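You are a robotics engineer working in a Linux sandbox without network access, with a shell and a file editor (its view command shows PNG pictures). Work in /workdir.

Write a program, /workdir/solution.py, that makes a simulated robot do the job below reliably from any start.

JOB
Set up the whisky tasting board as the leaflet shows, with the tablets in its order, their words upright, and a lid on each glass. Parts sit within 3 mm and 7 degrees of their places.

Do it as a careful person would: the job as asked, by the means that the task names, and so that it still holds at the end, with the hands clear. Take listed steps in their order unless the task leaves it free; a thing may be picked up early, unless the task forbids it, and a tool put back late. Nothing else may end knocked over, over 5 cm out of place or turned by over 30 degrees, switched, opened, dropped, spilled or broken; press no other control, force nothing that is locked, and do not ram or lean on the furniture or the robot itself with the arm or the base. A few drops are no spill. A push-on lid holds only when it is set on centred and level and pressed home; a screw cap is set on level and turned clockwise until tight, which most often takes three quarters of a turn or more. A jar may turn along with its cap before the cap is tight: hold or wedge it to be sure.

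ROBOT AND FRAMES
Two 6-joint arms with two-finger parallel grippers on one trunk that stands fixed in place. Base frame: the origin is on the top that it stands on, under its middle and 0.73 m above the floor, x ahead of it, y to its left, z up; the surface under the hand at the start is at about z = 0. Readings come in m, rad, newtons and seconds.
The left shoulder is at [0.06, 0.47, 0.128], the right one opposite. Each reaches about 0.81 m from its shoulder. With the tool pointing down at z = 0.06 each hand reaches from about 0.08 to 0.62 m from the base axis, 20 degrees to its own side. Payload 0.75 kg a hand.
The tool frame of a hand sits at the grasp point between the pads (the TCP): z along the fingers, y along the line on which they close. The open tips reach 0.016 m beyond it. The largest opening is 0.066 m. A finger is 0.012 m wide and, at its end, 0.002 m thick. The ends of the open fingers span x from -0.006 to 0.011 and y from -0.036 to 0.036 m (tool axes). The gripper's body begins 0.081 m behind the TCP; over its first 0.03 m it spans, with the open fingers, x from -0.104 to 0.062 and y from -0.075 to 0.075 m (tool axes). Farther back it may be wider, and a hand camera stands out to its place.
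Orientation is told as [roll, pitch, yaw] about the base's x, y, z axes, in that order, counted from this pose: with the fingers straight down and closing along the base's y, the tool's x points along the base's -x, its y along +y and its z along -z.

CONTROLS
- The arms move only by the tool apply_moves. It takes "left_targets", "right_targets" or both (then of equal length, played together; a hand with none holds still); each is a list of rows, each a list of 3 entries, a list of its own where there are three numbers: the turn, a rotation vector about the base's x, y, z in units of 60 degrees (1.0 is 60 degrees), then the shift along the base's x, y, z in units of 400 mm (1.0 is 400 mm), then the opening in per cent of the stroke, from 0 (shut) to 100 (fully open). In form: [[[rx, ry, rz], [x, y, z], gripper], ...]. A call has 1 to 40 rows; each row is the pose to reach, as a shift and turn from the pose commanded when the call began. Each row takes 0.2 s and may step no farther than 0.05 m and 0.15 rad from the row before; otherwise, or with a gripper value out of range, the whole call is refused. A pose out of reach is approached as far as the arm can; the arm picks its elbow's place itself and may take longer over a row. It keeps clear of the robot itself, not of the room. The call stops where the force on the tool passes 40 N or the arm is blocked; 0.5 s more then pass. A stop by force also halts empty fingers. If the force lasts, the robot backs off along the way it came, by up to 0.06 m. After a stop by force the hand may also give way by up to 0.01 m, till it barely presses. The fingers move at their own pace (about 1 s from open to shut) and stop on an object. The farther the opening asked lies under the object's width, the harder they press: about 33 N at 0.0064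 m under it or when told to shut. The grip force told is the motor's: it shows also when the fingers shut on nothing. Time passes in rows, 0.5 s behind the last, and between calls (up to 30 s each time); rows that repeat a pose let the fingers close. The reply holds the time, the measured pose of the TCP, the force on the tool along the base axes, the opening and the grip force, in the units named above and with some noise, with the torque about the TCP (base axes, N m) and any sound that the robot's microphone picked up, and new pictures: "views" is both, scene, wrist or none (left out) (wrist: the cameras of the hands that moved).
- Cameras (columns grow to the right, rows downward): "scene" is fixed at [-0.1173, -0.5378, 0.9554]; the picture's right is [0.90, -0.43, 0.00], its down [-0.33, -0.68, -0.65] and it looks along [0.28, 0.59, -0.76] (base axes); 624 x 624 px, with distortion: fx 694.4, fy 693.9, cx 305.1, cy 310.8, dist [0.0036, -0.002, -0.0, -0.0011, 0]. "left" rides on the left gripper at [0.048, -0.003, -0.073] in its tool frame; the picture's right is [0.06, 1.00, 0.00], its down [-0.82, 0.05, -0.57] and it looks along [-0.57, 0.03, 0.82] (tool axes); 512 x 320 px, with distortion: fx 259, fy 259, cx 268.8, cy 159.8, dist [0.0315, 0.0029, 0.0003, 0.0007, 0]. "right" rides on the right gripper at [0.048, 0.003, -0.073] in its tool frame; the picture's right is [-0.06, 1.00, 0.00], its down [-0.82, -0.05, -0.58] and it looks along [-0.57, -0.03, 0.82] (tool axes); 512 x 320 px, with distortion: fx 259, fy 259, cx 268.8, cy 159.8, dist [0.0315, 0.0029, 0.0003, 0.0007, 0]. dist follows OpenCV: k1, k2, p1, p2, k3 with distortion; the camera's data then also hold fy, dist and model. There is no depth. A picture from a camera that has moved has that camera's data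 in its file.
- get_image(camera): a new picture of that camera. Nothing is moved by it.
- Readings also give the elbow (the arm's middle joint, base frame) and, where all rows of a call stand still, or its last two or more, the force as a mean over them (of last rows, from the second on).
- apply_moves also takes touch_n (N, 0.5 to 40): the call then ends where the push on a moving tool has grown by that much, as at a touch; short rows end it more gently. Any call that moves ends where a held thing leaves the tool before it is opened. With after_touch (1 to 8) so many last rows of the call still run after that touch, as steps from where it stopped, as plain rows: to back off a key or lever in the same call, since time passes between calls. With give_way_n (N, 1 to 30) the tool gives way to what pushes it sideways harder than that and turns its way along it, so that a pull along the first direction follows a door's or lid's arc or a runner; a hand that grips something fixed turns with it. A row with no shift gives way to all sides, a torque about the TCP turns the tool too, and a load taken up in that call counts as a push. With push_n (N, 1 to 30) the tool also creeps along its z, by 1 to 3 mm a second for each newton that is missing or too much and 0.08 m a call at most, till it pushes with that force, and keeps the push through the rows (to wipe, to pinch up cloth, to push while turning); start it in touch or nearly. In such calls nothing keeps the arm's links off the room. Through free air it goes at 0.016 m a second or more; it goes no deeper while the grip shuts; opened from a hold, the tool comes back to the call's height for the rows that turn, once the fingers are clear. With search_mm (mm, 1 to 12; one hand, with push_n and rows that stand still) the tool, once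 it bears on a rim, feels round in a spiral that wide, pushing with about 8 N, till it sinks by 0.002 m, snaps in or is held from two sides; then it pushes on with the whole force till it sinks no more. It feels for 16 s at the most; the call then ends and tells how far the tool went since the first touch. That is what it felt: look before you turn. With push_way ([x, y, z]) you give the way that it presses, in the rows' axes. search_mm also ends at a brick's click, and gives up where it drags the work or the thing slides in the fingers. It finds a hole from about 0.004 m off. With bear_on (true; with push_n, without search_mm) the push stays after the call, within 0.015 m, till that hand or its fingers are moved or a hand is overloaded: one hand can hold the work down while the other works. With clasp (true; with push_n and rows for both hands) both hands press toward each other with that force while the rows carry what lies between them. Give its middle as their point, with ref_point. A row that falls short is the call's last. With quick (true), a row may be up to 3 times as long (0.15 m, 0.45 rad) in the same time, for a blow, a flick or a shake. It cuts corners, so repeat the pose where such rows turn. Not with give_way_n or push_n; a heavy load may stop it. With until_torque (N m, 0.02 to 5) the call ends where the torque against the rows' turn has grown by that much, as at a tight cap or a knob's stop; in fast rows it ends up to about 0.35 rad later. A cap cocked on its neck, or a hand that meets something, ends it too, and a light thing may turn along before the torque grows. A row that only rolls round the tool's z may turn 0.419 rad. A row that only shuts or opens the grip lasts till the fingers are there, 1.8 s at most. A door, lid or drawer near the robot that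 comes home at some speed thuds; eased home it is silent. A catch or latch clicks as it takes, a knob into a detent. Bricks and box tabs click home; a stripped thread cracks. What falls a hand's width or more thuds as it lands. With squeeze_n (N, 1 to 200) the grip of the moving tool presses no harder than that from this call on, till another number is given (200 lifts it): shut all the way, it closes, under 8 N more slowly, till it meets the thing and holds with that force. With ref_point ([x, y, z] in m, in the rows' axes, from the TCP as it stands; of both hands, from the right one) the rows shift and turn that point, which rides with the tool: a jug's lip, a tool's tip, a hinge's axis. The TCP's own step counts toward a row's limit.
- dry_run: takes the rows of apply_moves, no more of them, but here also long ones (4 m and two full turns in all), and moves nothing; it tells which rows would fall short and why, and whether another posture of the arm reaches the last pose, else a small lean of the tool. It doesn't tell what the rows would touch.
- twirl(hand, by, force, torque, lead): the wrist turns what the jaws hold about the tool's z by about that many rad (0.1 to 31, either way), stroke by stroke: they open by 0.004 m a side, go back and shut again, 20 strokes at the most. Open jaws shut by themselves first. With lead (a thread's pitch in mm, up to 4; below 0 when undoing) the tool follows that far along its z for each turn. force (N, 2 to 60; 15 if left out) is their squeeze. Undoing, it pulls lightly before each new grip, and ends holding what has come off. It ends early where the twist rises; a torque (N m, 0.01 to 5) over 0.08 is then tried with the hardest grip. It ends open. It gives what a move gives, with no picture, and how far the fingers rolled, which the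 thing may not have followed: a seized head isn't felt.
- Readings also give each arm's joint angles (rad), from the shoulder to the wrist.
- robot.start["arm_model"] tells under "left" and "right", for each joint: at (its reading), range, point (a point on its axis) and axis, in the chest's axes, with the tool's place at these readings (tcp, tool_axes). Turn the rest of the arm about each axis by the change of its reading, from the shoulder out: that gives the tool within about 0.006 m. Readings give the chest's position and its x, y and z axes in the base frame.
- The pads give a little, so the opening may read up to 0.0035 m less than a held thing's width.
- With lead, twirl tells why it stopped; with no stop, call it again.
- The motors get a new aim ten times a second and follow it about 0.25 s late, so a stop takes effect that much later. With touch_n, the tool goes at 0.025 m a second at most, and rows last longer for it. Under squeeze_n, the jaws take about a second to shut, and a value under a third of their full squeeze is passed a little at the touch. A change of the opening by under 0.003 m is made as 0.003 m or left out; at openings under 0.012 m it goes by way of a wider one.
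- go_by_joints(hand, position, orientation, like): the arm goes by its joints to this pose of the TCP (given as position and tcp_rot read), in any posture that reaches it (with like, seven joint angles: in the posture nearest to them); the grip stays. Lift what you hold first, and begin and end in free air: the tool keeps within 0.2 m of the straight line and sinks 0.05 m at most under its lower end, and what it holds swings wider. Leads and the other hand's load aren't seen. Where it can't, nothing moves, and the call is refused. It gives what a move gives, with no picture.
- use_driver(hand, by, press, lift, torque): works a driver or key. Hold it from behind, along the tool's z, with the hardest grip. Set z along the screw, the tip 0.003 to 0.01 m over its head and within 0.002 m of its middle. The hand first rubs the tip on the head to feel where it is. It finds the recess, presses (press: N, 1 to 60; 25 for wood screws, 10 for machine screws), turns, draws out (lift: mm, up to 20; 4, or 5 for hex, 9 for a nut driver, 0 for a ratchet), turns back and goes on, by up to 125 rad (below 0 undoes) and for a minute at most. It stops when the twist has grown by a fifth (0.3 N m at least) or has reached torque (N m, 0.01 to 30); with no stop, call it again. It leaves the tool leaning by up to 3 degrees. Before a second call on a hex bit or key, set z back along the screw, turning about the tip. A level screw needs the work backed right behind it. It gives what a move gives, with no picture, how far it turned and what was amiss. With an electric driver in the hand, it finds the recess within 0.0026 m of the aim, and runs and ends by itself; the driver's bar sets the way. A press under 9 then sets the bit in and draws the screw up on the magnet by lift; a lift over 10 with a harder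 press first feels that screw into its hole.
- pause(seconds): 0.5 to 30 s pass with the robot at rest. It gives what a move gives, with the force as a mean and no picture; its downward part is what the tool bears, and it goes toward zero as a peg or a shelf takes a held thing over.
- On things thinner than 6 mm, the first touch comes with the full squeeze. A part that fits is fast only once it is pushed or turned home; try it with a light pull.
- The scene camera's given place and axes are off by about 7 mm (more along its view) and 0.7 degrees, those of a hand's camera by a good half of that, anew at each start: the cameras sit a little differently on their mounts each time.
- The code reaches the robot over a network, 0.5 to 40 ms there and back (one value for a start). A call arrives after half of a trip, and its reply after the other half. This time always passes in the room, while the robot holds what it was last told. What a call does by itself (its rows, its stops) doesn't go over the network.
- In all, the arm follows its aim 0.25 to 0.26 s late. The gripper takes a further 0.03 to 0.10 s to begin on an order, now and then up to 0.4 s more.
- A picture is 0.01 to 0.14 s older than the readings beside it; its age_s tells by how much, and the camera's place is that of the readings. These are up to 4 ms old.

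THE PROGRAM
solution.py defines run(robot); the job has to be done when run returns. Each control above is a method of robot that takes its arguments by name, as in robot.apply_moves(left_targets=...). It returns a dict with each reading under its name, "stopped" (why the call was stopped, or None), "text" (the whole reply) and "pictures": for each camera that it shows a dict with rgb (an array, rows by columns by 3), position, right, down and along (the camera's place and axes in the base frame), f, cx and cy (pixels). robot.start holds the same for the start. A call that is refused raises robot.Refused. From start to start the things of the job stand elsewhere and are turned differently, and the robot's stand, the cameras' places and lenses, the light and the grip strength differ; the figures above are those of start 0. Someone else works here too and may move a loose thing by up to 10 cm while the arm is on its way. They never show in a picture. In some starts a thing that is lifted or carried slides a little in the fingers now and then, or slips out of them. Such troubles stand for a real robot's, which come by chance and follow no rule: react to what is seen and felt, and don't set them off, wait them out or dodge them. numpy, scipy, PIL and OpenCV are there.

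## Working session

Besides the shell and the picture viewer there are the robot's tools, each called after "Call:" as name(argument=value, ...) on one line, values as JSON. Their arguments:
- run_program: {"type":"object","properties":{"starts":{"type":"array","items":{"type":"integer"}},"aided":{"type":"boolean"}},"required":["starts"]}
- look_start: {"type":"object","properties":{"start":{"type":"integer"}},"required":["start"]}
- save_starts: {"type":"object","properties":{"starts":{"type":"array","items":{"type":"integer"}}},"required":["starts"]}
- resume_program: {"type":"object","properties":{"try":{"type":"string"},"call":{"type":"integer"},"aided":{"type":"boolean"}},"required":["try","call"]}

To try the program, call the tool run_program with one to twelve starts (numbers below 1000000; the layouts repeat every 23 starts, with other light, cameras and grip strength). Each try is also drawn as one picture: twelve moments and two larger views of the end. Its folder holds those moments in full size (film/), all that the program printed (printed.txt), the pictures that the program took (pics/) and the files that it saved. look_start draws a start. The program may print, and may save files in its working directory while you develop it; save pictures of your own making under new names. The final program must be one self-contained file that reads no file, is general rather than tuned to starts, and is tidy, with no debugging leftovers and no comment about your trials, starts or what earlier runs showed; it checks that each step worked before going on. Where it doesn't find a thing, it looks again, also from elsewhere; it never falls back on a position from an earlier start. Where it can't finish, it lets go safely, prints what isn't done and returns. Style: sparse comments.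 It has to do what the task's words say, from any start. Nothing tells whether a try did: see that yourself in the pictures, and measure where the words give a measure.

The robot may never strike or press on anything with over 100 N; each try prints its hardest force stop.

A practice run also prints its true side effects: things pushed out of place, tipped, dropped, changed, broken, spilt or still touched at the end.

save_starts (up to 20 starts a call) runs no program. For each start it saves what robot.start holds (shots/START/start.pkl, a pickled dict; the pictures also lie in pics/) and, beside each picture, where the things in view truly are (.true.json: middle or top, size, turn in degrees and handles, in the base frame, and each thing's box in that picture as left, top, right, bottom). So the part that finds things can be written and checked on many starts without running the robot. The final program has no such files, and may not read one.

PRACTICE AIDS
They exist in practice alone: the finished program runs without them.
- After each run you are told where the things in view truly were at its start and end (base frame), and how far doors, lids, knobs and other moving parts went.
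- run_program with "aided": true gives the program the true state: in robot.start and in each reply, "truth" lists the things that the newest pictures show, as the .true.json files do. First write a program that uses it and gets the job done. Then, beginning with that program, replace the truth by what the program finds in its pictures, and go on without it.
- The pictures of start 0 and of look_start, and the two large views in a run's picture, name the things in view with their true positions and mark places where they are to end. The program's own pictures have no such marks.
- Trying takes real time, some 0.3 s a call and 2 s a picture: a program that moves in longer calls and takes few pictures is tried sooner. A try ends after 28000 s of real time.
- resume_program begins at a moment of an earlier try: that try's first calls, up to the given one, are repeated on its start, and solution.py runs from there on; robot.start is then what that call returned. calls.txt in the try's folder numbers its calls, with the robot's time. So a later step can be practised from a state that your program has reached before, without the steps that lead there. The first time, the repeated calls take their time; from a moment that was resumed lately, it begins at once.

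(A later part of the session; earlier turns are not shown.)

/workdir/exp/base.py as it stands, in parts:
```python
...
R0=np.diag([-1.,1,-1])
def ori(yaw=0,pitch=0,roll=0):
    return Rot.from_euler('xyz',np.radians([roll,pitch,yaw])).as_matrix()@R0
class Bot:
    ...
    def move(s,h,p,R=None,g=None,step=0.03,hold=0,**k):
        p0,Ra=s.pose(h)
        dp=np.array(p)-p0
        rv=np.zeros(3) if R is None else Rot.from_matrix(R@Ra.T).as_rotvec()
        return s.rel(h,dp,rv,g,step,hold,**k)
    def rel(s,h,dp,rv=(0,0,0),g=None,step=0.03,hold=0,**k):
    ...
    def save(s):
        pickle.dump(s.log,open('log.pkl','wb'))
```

```bash
cd /workdir; ls runs/003_start0 runs/003_start0/pics | head -30; cut -c1-200 runs/003_start0/printed.txt | head -50; cat runs/003_start0/calls.txt | cut -c1-150| head -5
cat > tmp/mo.py <<'E'
import sys,cv2,numpy as np,glob
def montage(fs,out,cols=3,scale=1.0):
    ims=[]
    for f in fs:
        im=cv2.imread(f) if isinstance(f,str) else f
        if scale!=1: im=cv2.resize(im,None,fx=scale,fy=scale,interpolation=cv2.INTER_CUBIC if scale>1 else cv2.INTER_AREA)
        if isinstance(f,str): cv2.putText(im,f.split('/')[-1][:-4],(4,14),0,0.5,(0,255,255),1)
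        ims.append(im)
    h=max(i.shape[0] for i in ims); w=max(i.shape[1] for i in ims)
    ims=[cv2.copyMakeBorder(i,0,h-i.shape[0],0,w-i.shape[1],0) for i in ims]
    while len(ims)%cols: ims.append(ims[0]*0)
    cv2.imwrite(out,np.vstack([np.hstack(ims[i:i+cols]) for i in range(0,len(ims),cols)]))
if __name__=='__main__':
    montage(sys.argv[4:],sys.argv[1],int(sys.argv[2]),float(sys.argv[3]))
E
python3 tmp/mo.py tmp/a.png 3 1.2 $(ls runs/003_start0/pics/*left.png | head -12)
python3 tmp/mo.py tmp/b.png 3 1.2 $(ls runs/003_start0/pics/*left.png | tail -n +13)
```

```text
runs/003_start0:
calls.txt
film
film.png
log.pkl
pics
printed.txt
solution.py

runs/003_start0/pics:
000_left.json
000_left.png
000_right.json
000_right.png
000_scene.json
000_scene.png
001_left.json
001_left.png
002_left.json
002_left.png
003_left.json
003_left.png
004_left.json
004_left.png
006_left.json
006_left.png
007_left.json
007_left.png
008_left.json
008_left.png
1 left p [0.3974 0.1648 0.2445] rot [  0.3 -24.3  -0.4] F [-4.9, 5.2, -3.1] w 0.066 0.0 stop None
time_s: 1.7
left_position: [0.3974, 0.1648, 0.2445]
left_tcp_rot: [0.005, -0.424, -0.007]
left_contact_force: [-4.9, 5.2, -3.1]
left_moment: [0.05, 0.13, 0.02]
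left_gripper_width: 0.066
left_grip_force: 0.0
left_joint angles: [0.874, 0.131, 0.0, 1.408, -0.332, 1.335, 0.902]
left_elbow: [0.123, 0.394, 0.4179]
right_position: [0.3953, -0.4699, 0.2034]
right_tcp_rot: [-0.002, 0.012, 0.003]
right_contact_force: [0.1, 0.8, 1.5]
right_moment: [0.03, 0.2, 0.01]
right_gripper_width: 0.066
right_grip_force: 0.0
right_joint angles: [0.002, -0.068, 0.0, 1.733, -0.002, 1.489, -0.003]
right_elbow: [0.099, -0.4699, 0.431]
left joints allow a turn about the tool's z of: [3.84, -2.094]
chest position: [0.0, 0.0, 0.1278]
chest axes: [[1.0, 0.0, 0.0], [0.0, 1.0, 0.0], [0.0, 0.0, 1.0]]
dict_keys(['stopped', 'text', 'time_s', 'left_position', 'left_tcp_rot', 'left_contact_force', 'left_moment', 'left_gripper_width', 'left_grip_force', 'left_joint angles', 'left_elbow', 'right_positio
2 left p [0.399  0.158  0.2012] rot [  0.  -10.9   0.2] F [-4.8, 4.3, -2.2] w 0.066 0.1 stop None
3 left p [0.4228 0.158  0.271 ] rot [-0.1  0.   0.2] F [-7.7, 7.2, -5.7] w 0.066 0.1 stop None
4 left p [0.3616 0.1311 0.2238] rot [-0.1 24.7  0.2] F [1.3, -1.4, 2.1] w 0.066 0.0 stop None
5 left p [0.3783 0.1969 0.1402] rot [ 1.   2.  -0.3] F [6.0, -4.7, 1.4] w 0.066 0.0 stop None
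6 left p [0.3799 0.2012 0.0935] rot [-1.3 -1.4  0. ] F [1.2, -1.8, 1.8] w 0.066 0.2 stop None
7 left p [0.3504 0.2013 0.0583] rot [ 0.1 -0.5  9.9] F [2.7, -1.4, 1.6] w 0.066 0.0 stop None
8 left p [0.2114 0.267  0.146 ] rot [0.6 0.4 0.4] F [2.9, -3.7, 0.7] w 0.066 0.0 stop None
9 left p [0.2087 0.2716 0.0872] rot [-0.6 -0.6 -0.2] F [0.5, -0.9, 3.3] w 0.066 0.1 stop None
10 left p [0.1904 0.2719 0.0749] rot [  0.9 -14.1   0.3] F [1.6, -4.6, -0.1] w 0.066 0.0 stop None
11 left p [0.2071 0.2724 0.0994] rot [ -1.7  -0.2 -90.2] F [-2.7, 4.4, -2.0] w 0.066 0.0 stop None
12 left p [0.2285 0.2702 0.0907] rot [   0.    -1.2 -178.8] F [-3.5, 3.6, -0.6] w 0.066 0.1 stop None
13 left p [0.2136 0.267  0.0984] rot [ -0.2   1.4 -90.6] F [2.3, -4.6, -0.1] w 0.066 0.2 stop None
14 left p [0.1493 0.1046 0.1196] rot [  0.9   0.  -59.7] F [-1.6, 6.0, -1.9] w 0.066 0.1 stop None
15 left p [0.1517 0.0467 0.0504] rot [  0.5   0.2 -60.1] F [-0.6, 6.9, 0.1] w 0.066 0.0 stop None
16 left p [0.1505 0.0425 0.1244] rot [  0.3   1.5 -60. ] F [0.4, 0.7, -3.6] w 0.066 0.0 stop None
17 left p [ 0.2256 -0.0495  0.1329] rot [ -0.8  -1.4 -59.9] F [-3.8, 11.6, -3.2] w 0.066 0.0 stop None
18 left p [0.2525 0.1924 0.217 ] rot [  0.4   0.  -30.4] F [3.0, -4.9, 2.2] w 0.066 0.0 stop None
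19 left p [0.3369 0.3755 0.2244] rot [ -0.6   0.  -19.7] F [0.0, -0.2, -1.7] w 0.066 0.1 stop None
20 left p [0.3355 0.3761 0.1701] rot [ -0.3  -1.1 -19.7] F [1.2, -1.2, 2.6] w 0.066 0.0 stop None
21 left p [0.2711 0.3898 0.1638] rot [  0.2 -18.8 -20. ] F [2.6, -0.6, 2.8] w 0.066 0.1 stop None
taken dict_keys(['stopped', 'text', 'taken', 'truth', 'pictures'])
{'stopped': None, 'text': 'left hand would fall short: row 1 (row 1: the arm is stretched; short by 0.1 m and 0.0 rad; no clear posture reaches the last pose from here)', 'left hand would fall short':
time_s: 35.6
left_position: [0.2702, 0.3898, 0.1632]
left_tcp_rot: [0.004, -0.33, -0.349]
left_contact_force: [3.9, -1.4, 2.9]
left_mean force: [3.83, -1.42, 2.55]
left_moment: [0.04, 0.17, -0.02]
1 1.7 s apply_moves
2 2.9 s apply_moves
3 4.0 s apply_moves
4 5.7 s apply_moves
5 7.1 s apply_moves
```

View /workdir/tmp/a.png

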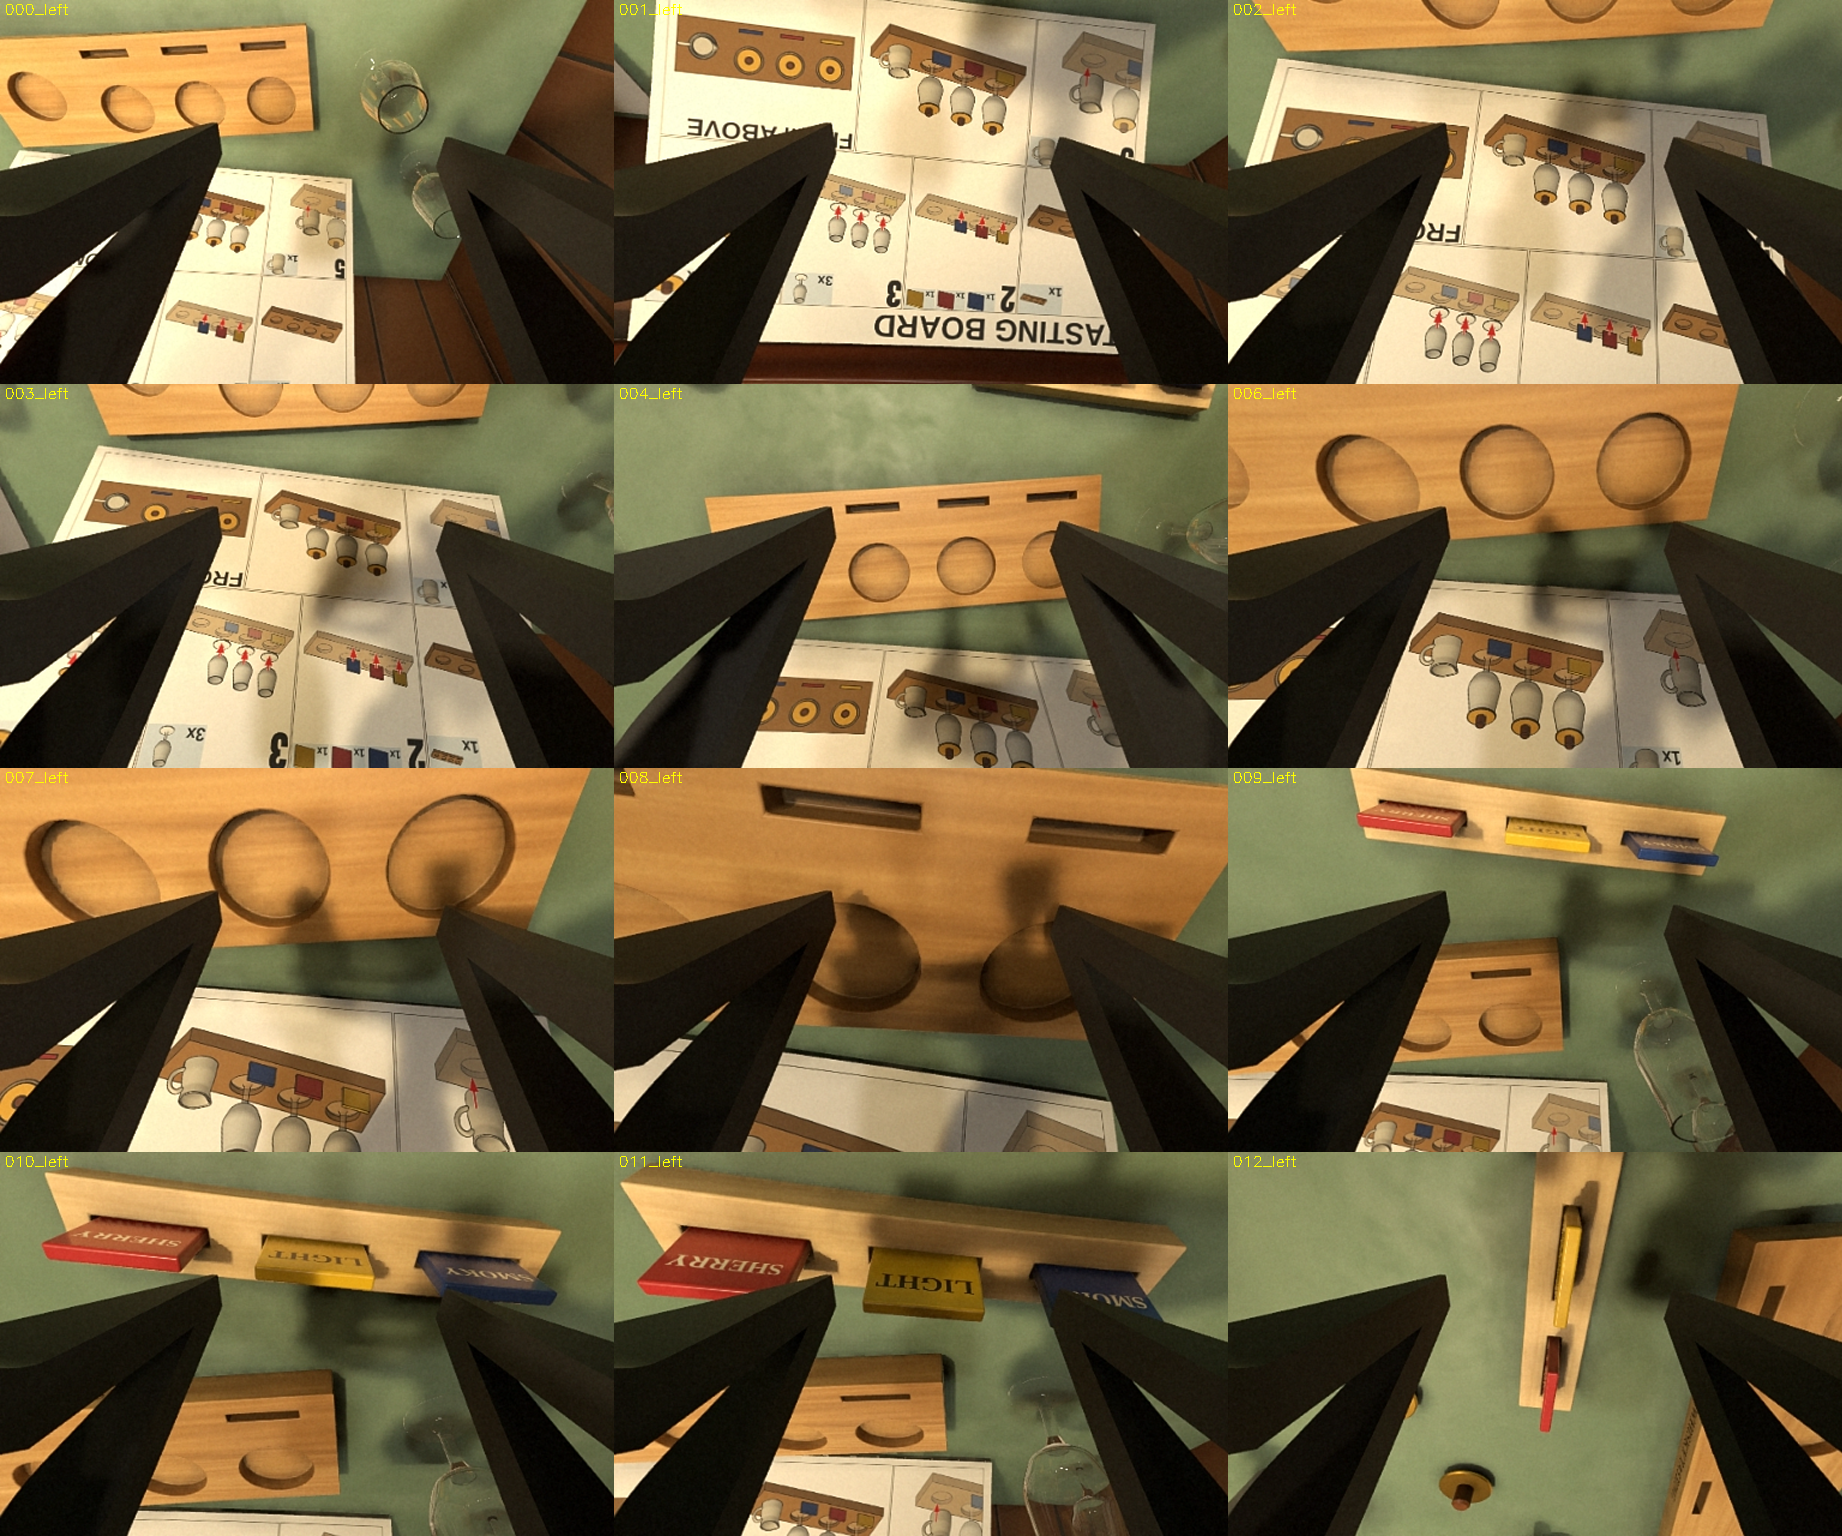

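View /workdir/tmp/b.png

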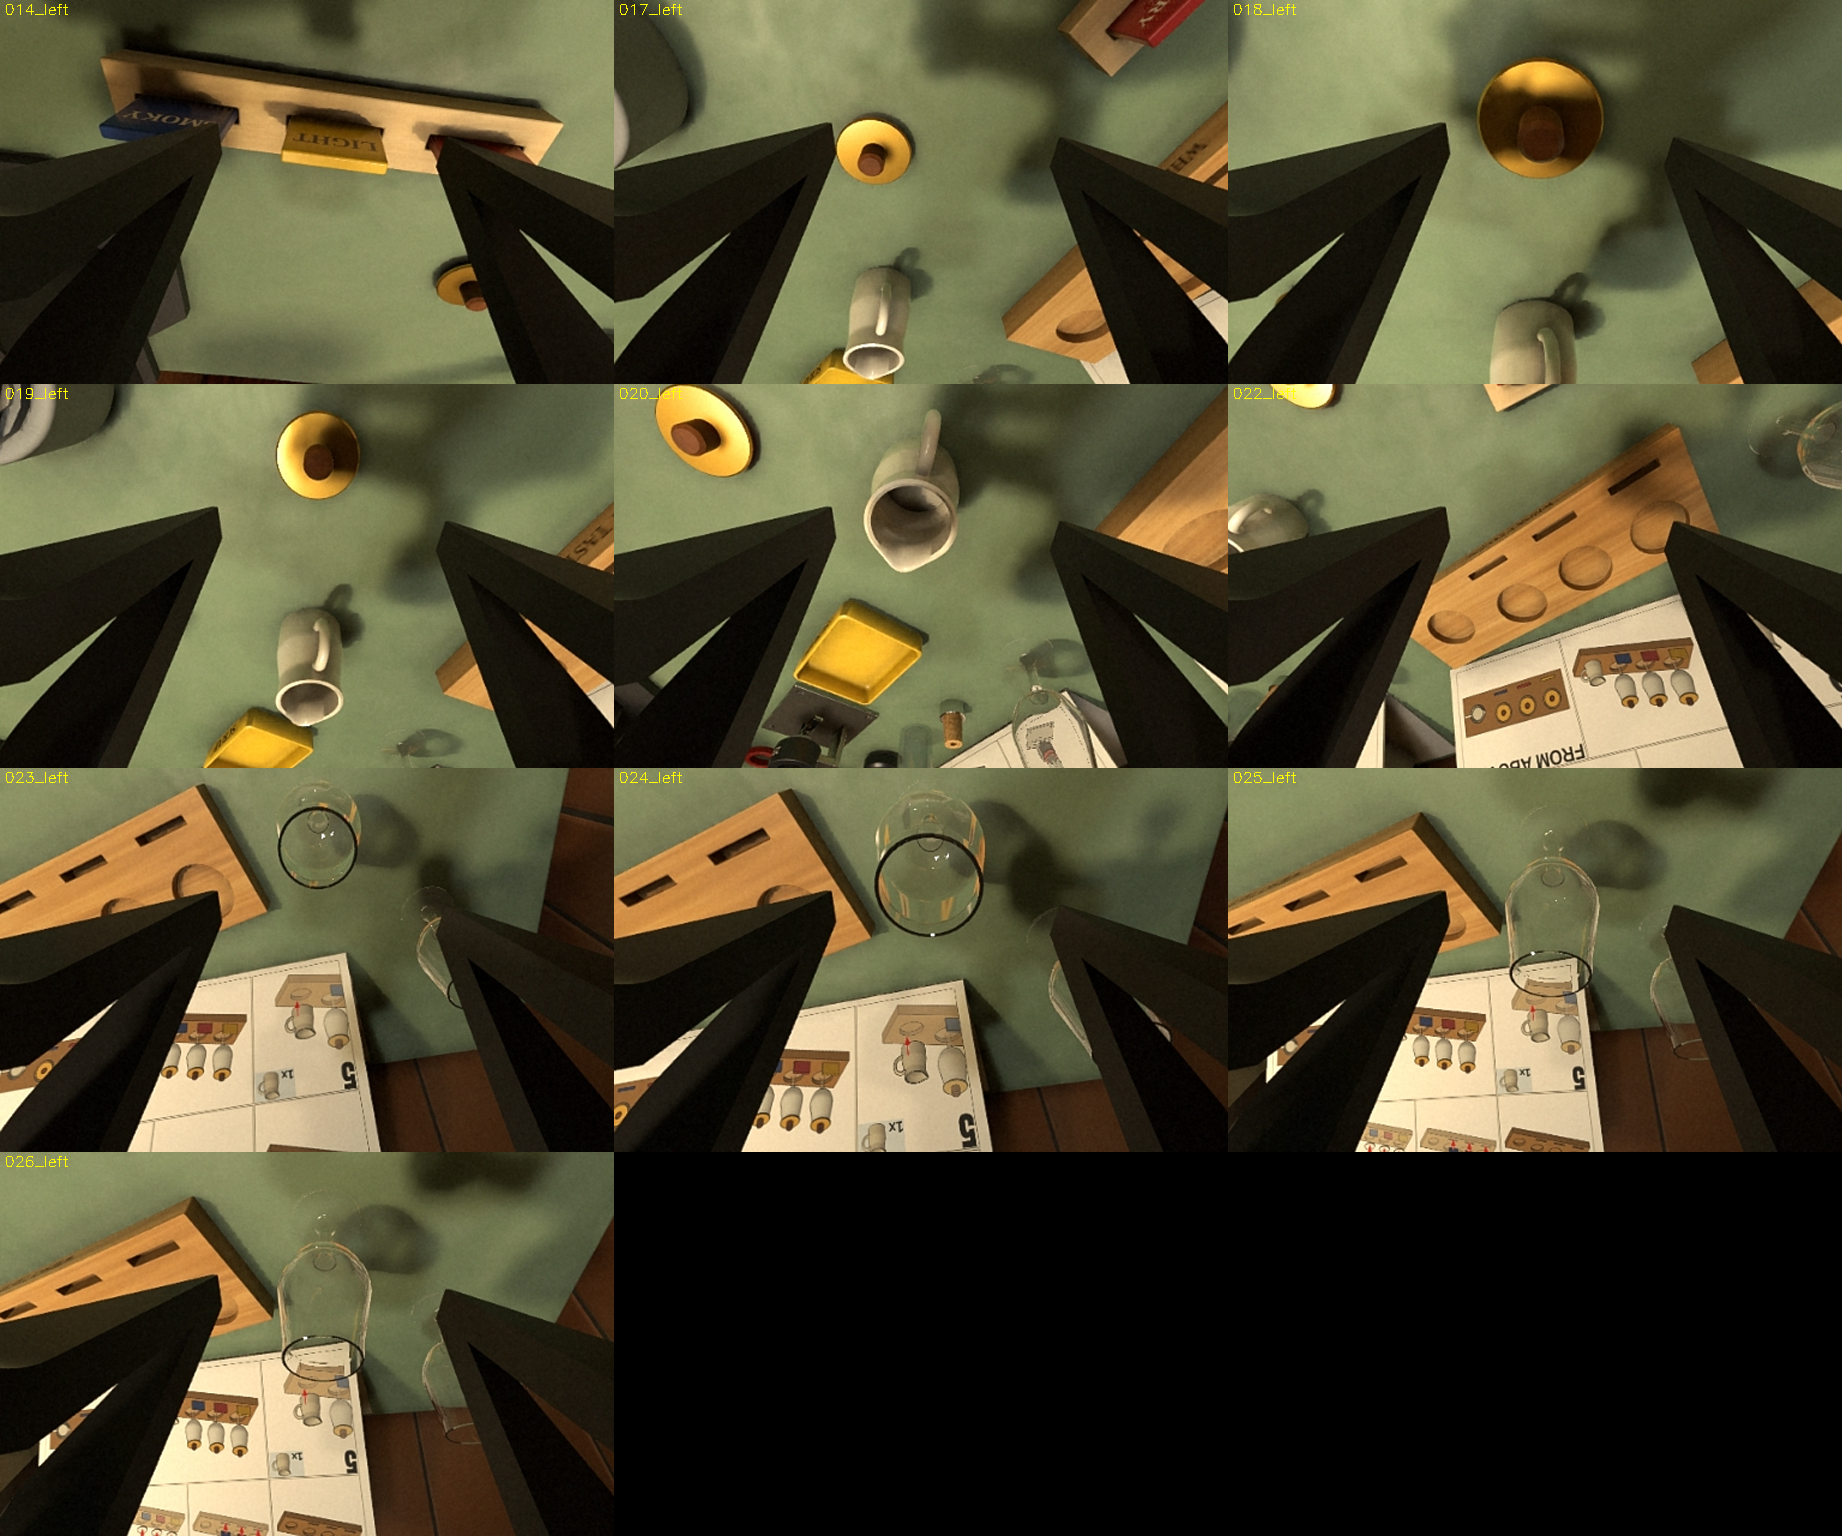

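```bash
cd /workdir; cat > tmp/rect.py <<'E'
import cv2,numpy as np,pickle,json
from scipy.spatial.transform import Rotation as Rot
def proj(p,P):
    R=np.array([p['right'],p['down'],p['along']]); X=(P-p['position'])@R.T
    x,y=X[...,0]/X[...,2],X[...,1]/X[...,2]; k1,k2,p1,p2,k3=p['dist']; r=x*x+y*y; d=1+k1*r+k2*r*r
    return np.stack([p['f']*(x*d+2*p1*x*y+p2*(r+2*x*x))+p['cx'],p['fy']*(y*d+p1*(r+2*y*y)+2*p2*x*y)+p['cy']],-1)
out=[]
for i in (5,3):
    d=pickle.load(open(f'shots/{i}/start.pkl','rb'));p=d['pictures']['scene']
    t=[t for t in json.load(open(f'shots/{i}/pics/000_scene.true.json'))['things'] if t['name']=='tasting board'][0]
    X,Y=np.meshgrid(np.arange(-200,200,.25),np.arange(80,-80,-.25))
    P=np.stack([X,Y,X*0+12],-1)/1000@Rot.from_euler('z',t['yaw'],degrees=True).as_matrix().T+t['centre']
    uv=proj(p,P).astype(np.float32)
    out.append(cv2.remap(p['rgb'][...,::-1].copy(),uv[...,0],uv[...,1],cv2.INTER_CUBIC))
cv2.imwrite('tmp/a.png',np.vstack(out))
E
python3 tmp/rect.py
```

```text
(no output)
```

View /workdir/tmp/a.png

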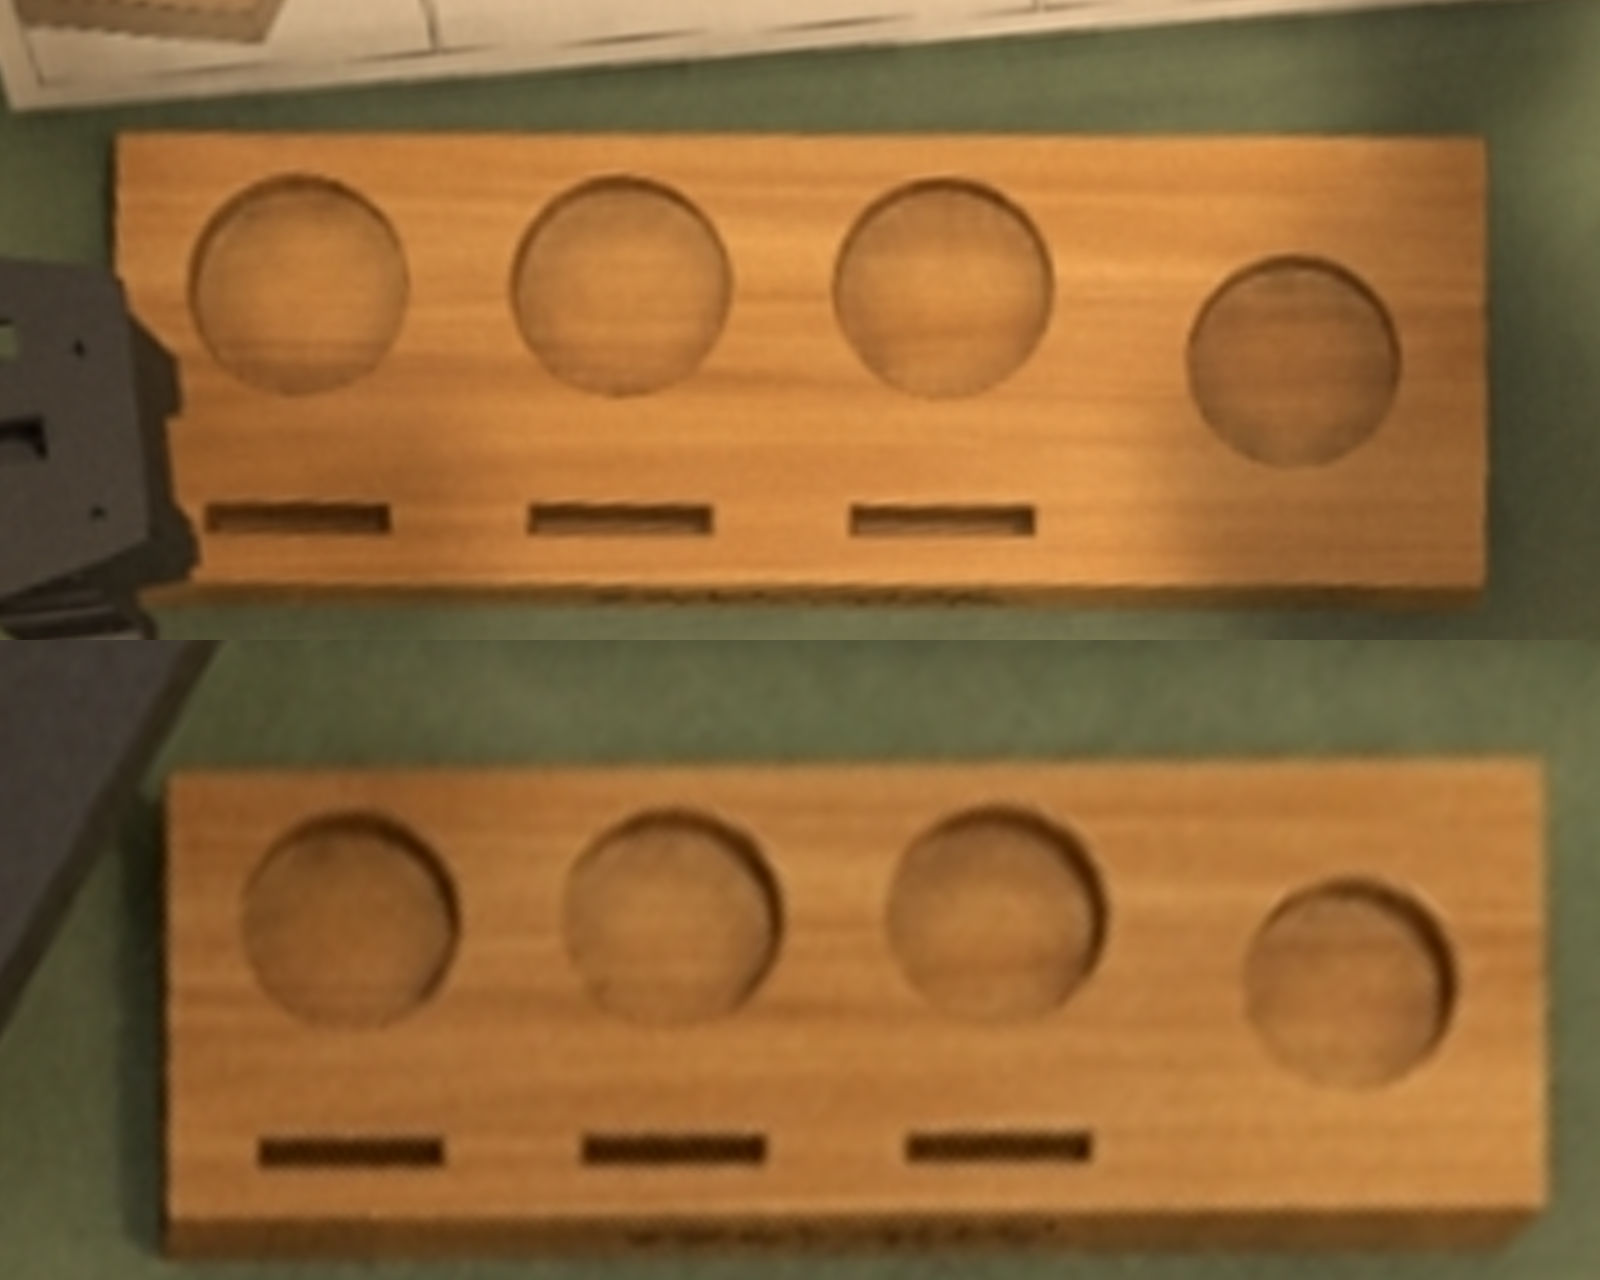

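```bash
cd /workdir; cat > exp/kin.py <<'E'
import numpy as np
from scipy.spatial.transform import Rotation as Rot
J=[0,1,3,4,5,6]
def rot(v):
    v=np.asarray(v,float); a=np.linalg.norm(v)
    if a<1e-12: return np.eye(3)
    k=v/a; K=np.array([[0,-k[2],k[1]],[k[2],0,-k[0]],[-k[1],k[0],0]])
    return np.eye(3)+np.sin(a)*K+(1-np.cos(a))*K@K
class Kin:
    def __init__(s,start,h):
        m=start['arm_model'][h]; c=np.array(start['chest position'])
        s.at=np.array(m['at'])[J]; s.pt=np.array(m['point'])[J]+c; s.ax=np.array(m['axis'])[J]; s.ax/=np.linalg.norm(s.ax,axis=1)[:,None]
        s.tcp=np.array(m['tcp'])+c; s.R=Rot.from_matrix(np.array(m['tool_axes']).T).as_matrix(); s.rng=np.array(m['range'])[J]
    def fk(s,q,full=False):
        R=np.eye(3);t=np.zeros(3);A=[];P=[]
        for i in range(6):
            A.append(R@s.ax[i]);P.append(R@s.pt[i]+t)
            Ri=rot(s.ax[i]*(q[i]-s.at[i])); t=t+R@(s.pt[i]-Ri@s.pt[i]); R=R@Ri
        p=R@s.tcp+t
        if full: return p,R@s.R,np.array(A),np.array(P)
        return p,R@s.R
    def jac(s,q):
        p,R,A,P=s.fk(q,True)
        return np.vstack([np.cross(A,p-P).T,A.T])
    def ik(s,p,R,q):
        q=np.array(q,float)
        for _ in range(30):
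            a,B=s.fk(q); e=np.r_[p-a,Rot.from_matrix(R@B.T).as_rotvec()]
            if np.abs(e).max()<1e-7: break
            Jm=s.jac(q); q+=np.linalg.solve(Jm.T@Jm+1e-6*np.eye(6),Jm.T@e)
        return q
E
cat > tmp/t.py <<'E'
import sys;sys.path.insert(0,'exp')
from kin import *;from base import *
np.set_printoptions(precision=2,suppress=True,linewidth=150)
L=pickle.load(open('runs/003_start0/log.pkl','rb'))
k=Kin(L[0][2],'left')
pc=np.array(L[0][2]['left_position']);Rc=ori()
qp=None
for n,a,o in L[:22]:
    q=np.array(o['left_joint angles'])[J];p,R=k.fk(q)
    Rm=Rot.from_euler('xyz',o['left_tcp_rot']).as_matrix()@R0
    if n=='apply_moves':
        r=a['left_targets'][-1]; pc=pc+np.array(r[1])*.4; Rc=rot(np.array(r[0])*np.pi/3)@Rc
    qc=k.ik(pc,Rc,q)
    print((p-o['left_position'])*1000,np.degrees(Rot.from_matrix(R@Rm.T).as_rotvec()),'cmd-q',np.degrees(qc-q), np.sign(q-qp) if qp is not None else '')
    qp=q
E
python3 tmp/t.py
cat exp/base.py > solution.py; cat >> solution.py <<'E'
def run(robot):
    b=Bot(robot); rng=np.random.default_rng(1)
    B=[t for t in robot.start['truth'] if t['name']=='tasting board'][0]; c=np.array(B['centre'])
    try:
        b.move('right',[0.25,-0.35,0.28],ori(0,0))
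        for h in ('left','right'):
            s=1 if h=='left' else -1
            n=0
            if h=='right': b.move('left',[0.25,0.45,0.28],ori(0,0))
            while n<(32 if h=='left' else 16):
                yaw=rng.uniform(-150,60) if h=='left' else rng.uniform(-20,140)
                R=ori(yaw,rng.uniform(-15,30),rng.uniform(-15,15))
                al=R@np.array([-0.42,0,0.91]); z=rng.uniform(0.17,0.25)
                tgt=c+[0,rng.uniform(-0.06,0.06) if h=='left' else -0.08,0]
                p=tgt-al*(z+0.05)/-al[2]-R@np.array([0.048,0,-0.073]); 
                w=p-R[:,2]*0.2
                if p[2]<0.17 or p[0]>c[0]+0.03 or w[0]>c[0]+0.05 or np.linalg.norm(w-[0.06,0.47*s,0.128])>0.585 or np.hypot(w[0],w[1])<0.2 or np.hypot(w[0]-.06,w[1]-.47*s)<0.15: continue
                pr=np.array(b.last[h+'_tcp_rot'])
                if abs(np.degrees(pr[2])-yaw)>160: continue
                b.move(h,p,R,hold=2,views='wrist'); n+=1
            for g in (70,40,10,0,100):
                b.rel(h,[0,0,0],g=g,hold=2,views='wrist')
    finally:
        b.save()
E
```

```text
[-0.13 -0.08 -0.43] [-0.06  0.06 -0.  ] cmd-q [-0.05 -0.45  0.37  0.03 -0.66  0.08] 
[0.39 0.37 0.52] [-0.02 -0.06  0.02] cmd-q [ 0.43  0.3  -1.02 -0.6  -0.38  0.76] [ 1.  1. -1. -1. -1.  1.]
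[ 0.09  0.06 -0.42] [0.03 0.07 0.13] cmd-q [-0.18  0.38 -1.4   0.28  0.23 -0.17] [-1.  1. -1.  1.  1. -1.]
[ 0.09 -0.25 -0.62] [ 0.05  0.04 -0.11] cmd-q [-0.11  0.1  -0.98  0.27  0.24  0.19] [-1.  1. -1.  1.  1. -1.]
[ 0.07 -0.26 -0.48] [0.01 0.03 0.03] cmd-q [ 0.1  -0.14  0.25  0.29 -0.4   0.09] [1. 1. 1. 1. 1. 1.]
[-0.06 -0.12 -0.41] [-0.04 -0.   -0.05] cmd-q [-0.11 -1.97  0.91 -0.24 -1.32  0.22] [-1. -1.  1. -1. -1. -1.]
[ 0.04 -0.16  0.31] [-0.03 -0.04  0.02] cmd-q [ 0.06  0.16  0.71 -0.36 -1.32  0.43] [-1. -1.  1. -1. -1.  0.]
[-0.09  0.58 -0.63] [ 0.08  0.07 -0.09] cmd-q [ 0.1   0.29 -0.03  0.06 -0.57  0.49] [ 1.  1.  1. -1. -1.  1.]
[0.04 0.16 0.19] [ 0.01 -0.03  0.05] cmd-q [-0.13 -1.02  0.64  0.09 -0.51 -0.27] [ 1. -1.  1.  1.  1.  1.]
[ 0.15 -0.4   0.1 ] [-0.03  0.   -0.  ] cmd-q [-0.3   0.58  0.73  0.25 -1.35 -0.32] [ 0.  1.  1. -1. -1. -1.]
[ 0.13 -0.18 -0.24] [-0.07 -0.02  0.14] cmd-q [ 0.4  -0.51  0.67 -0.68 -1.32  0.52] [ 1. -1.  1. -1. -1.  1.]
[ 0.02 -0.39 -0.23] [-0.01 -0.04  0.07] cmd-q [ 0.05  0.43 -0.45 -0.07 -0.7   0.02] [-1.  1. -1.  1.  1. -1.]
[-0.4   0.15 -0.31] [ 0.09  0.03 -0.06] cmd-q [-0.06  0.67 -0.6  -0.14 -1.   -0.1 ] [-1.  1. -1. -1. -1. -1.]
[-0.23 -0.27 -0.67] [-0.01  0.02 -0.02] cmd-q [ 0.05 -0.54  0.18 -0.15 -0.67  0.55] [ 1. -1.  1. -1.  1.  1.]
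[0.07 0.17 0.17] [-0.11 -0.03  0.03] cmd-q [-0.    0.64 -1.08 -0.01 -0.24  0.08] [ 1.  1. -1. -1.  1.  1.]
[ 0.24 -0.42  0.07] [-0.09 -0.08 -0.06] cmd-q [-0.25  0.4  -0.83  0.51 -0.64 -0.18] [ 1.  1. -1.  1. -1.  1.]
[ 0.08 -0.39  0.04] [-0.08 -0.06 -0.02] cmd-q [-0.46 -1.75 -0.6   0.25 -0.24 -0.26] [ 0. -1. -1.  1.  1. -1.]
[ 0.5   0.27 -0.09] [-0.    0.02 -0.02] cmd-q [-0.09  0.31 -1.24 -0.02 -0.15  0.08] [-1.  1. -1.  1.  1. -1.]
[ 0.32 -0.07 -0.3 ] [-0.04  0.04  0.04] cmd-q [-0.42 -1.45  0.31  0.06 -0.06  0.12] [-1. -1.  1. -1. -1.  1.]
[-0.17 -0.22 -0.48] [-0.01 -0.03 -0.04] cmd-q [-0.58 -0.73  0.2   0.08 -0.48 -0.24] [-1. -1.  1.  1.  1. -1.]
[-0.24  0.14 -0.52] [0.06 0.07 0.  ] cmd-q [-0.02  0.7   0.76 -0.21 -1.46  0.02] [ 1.  1.  1. -1. -1.  1.]
[-0.09 -0.33 -0.38] [-0.03  0.1  -0.05] cmd-q [-0.26 -0.67  0.89 -0.04 -1.41 -0.19] [ 1. -1.  1. -1. -1.  1.]
```

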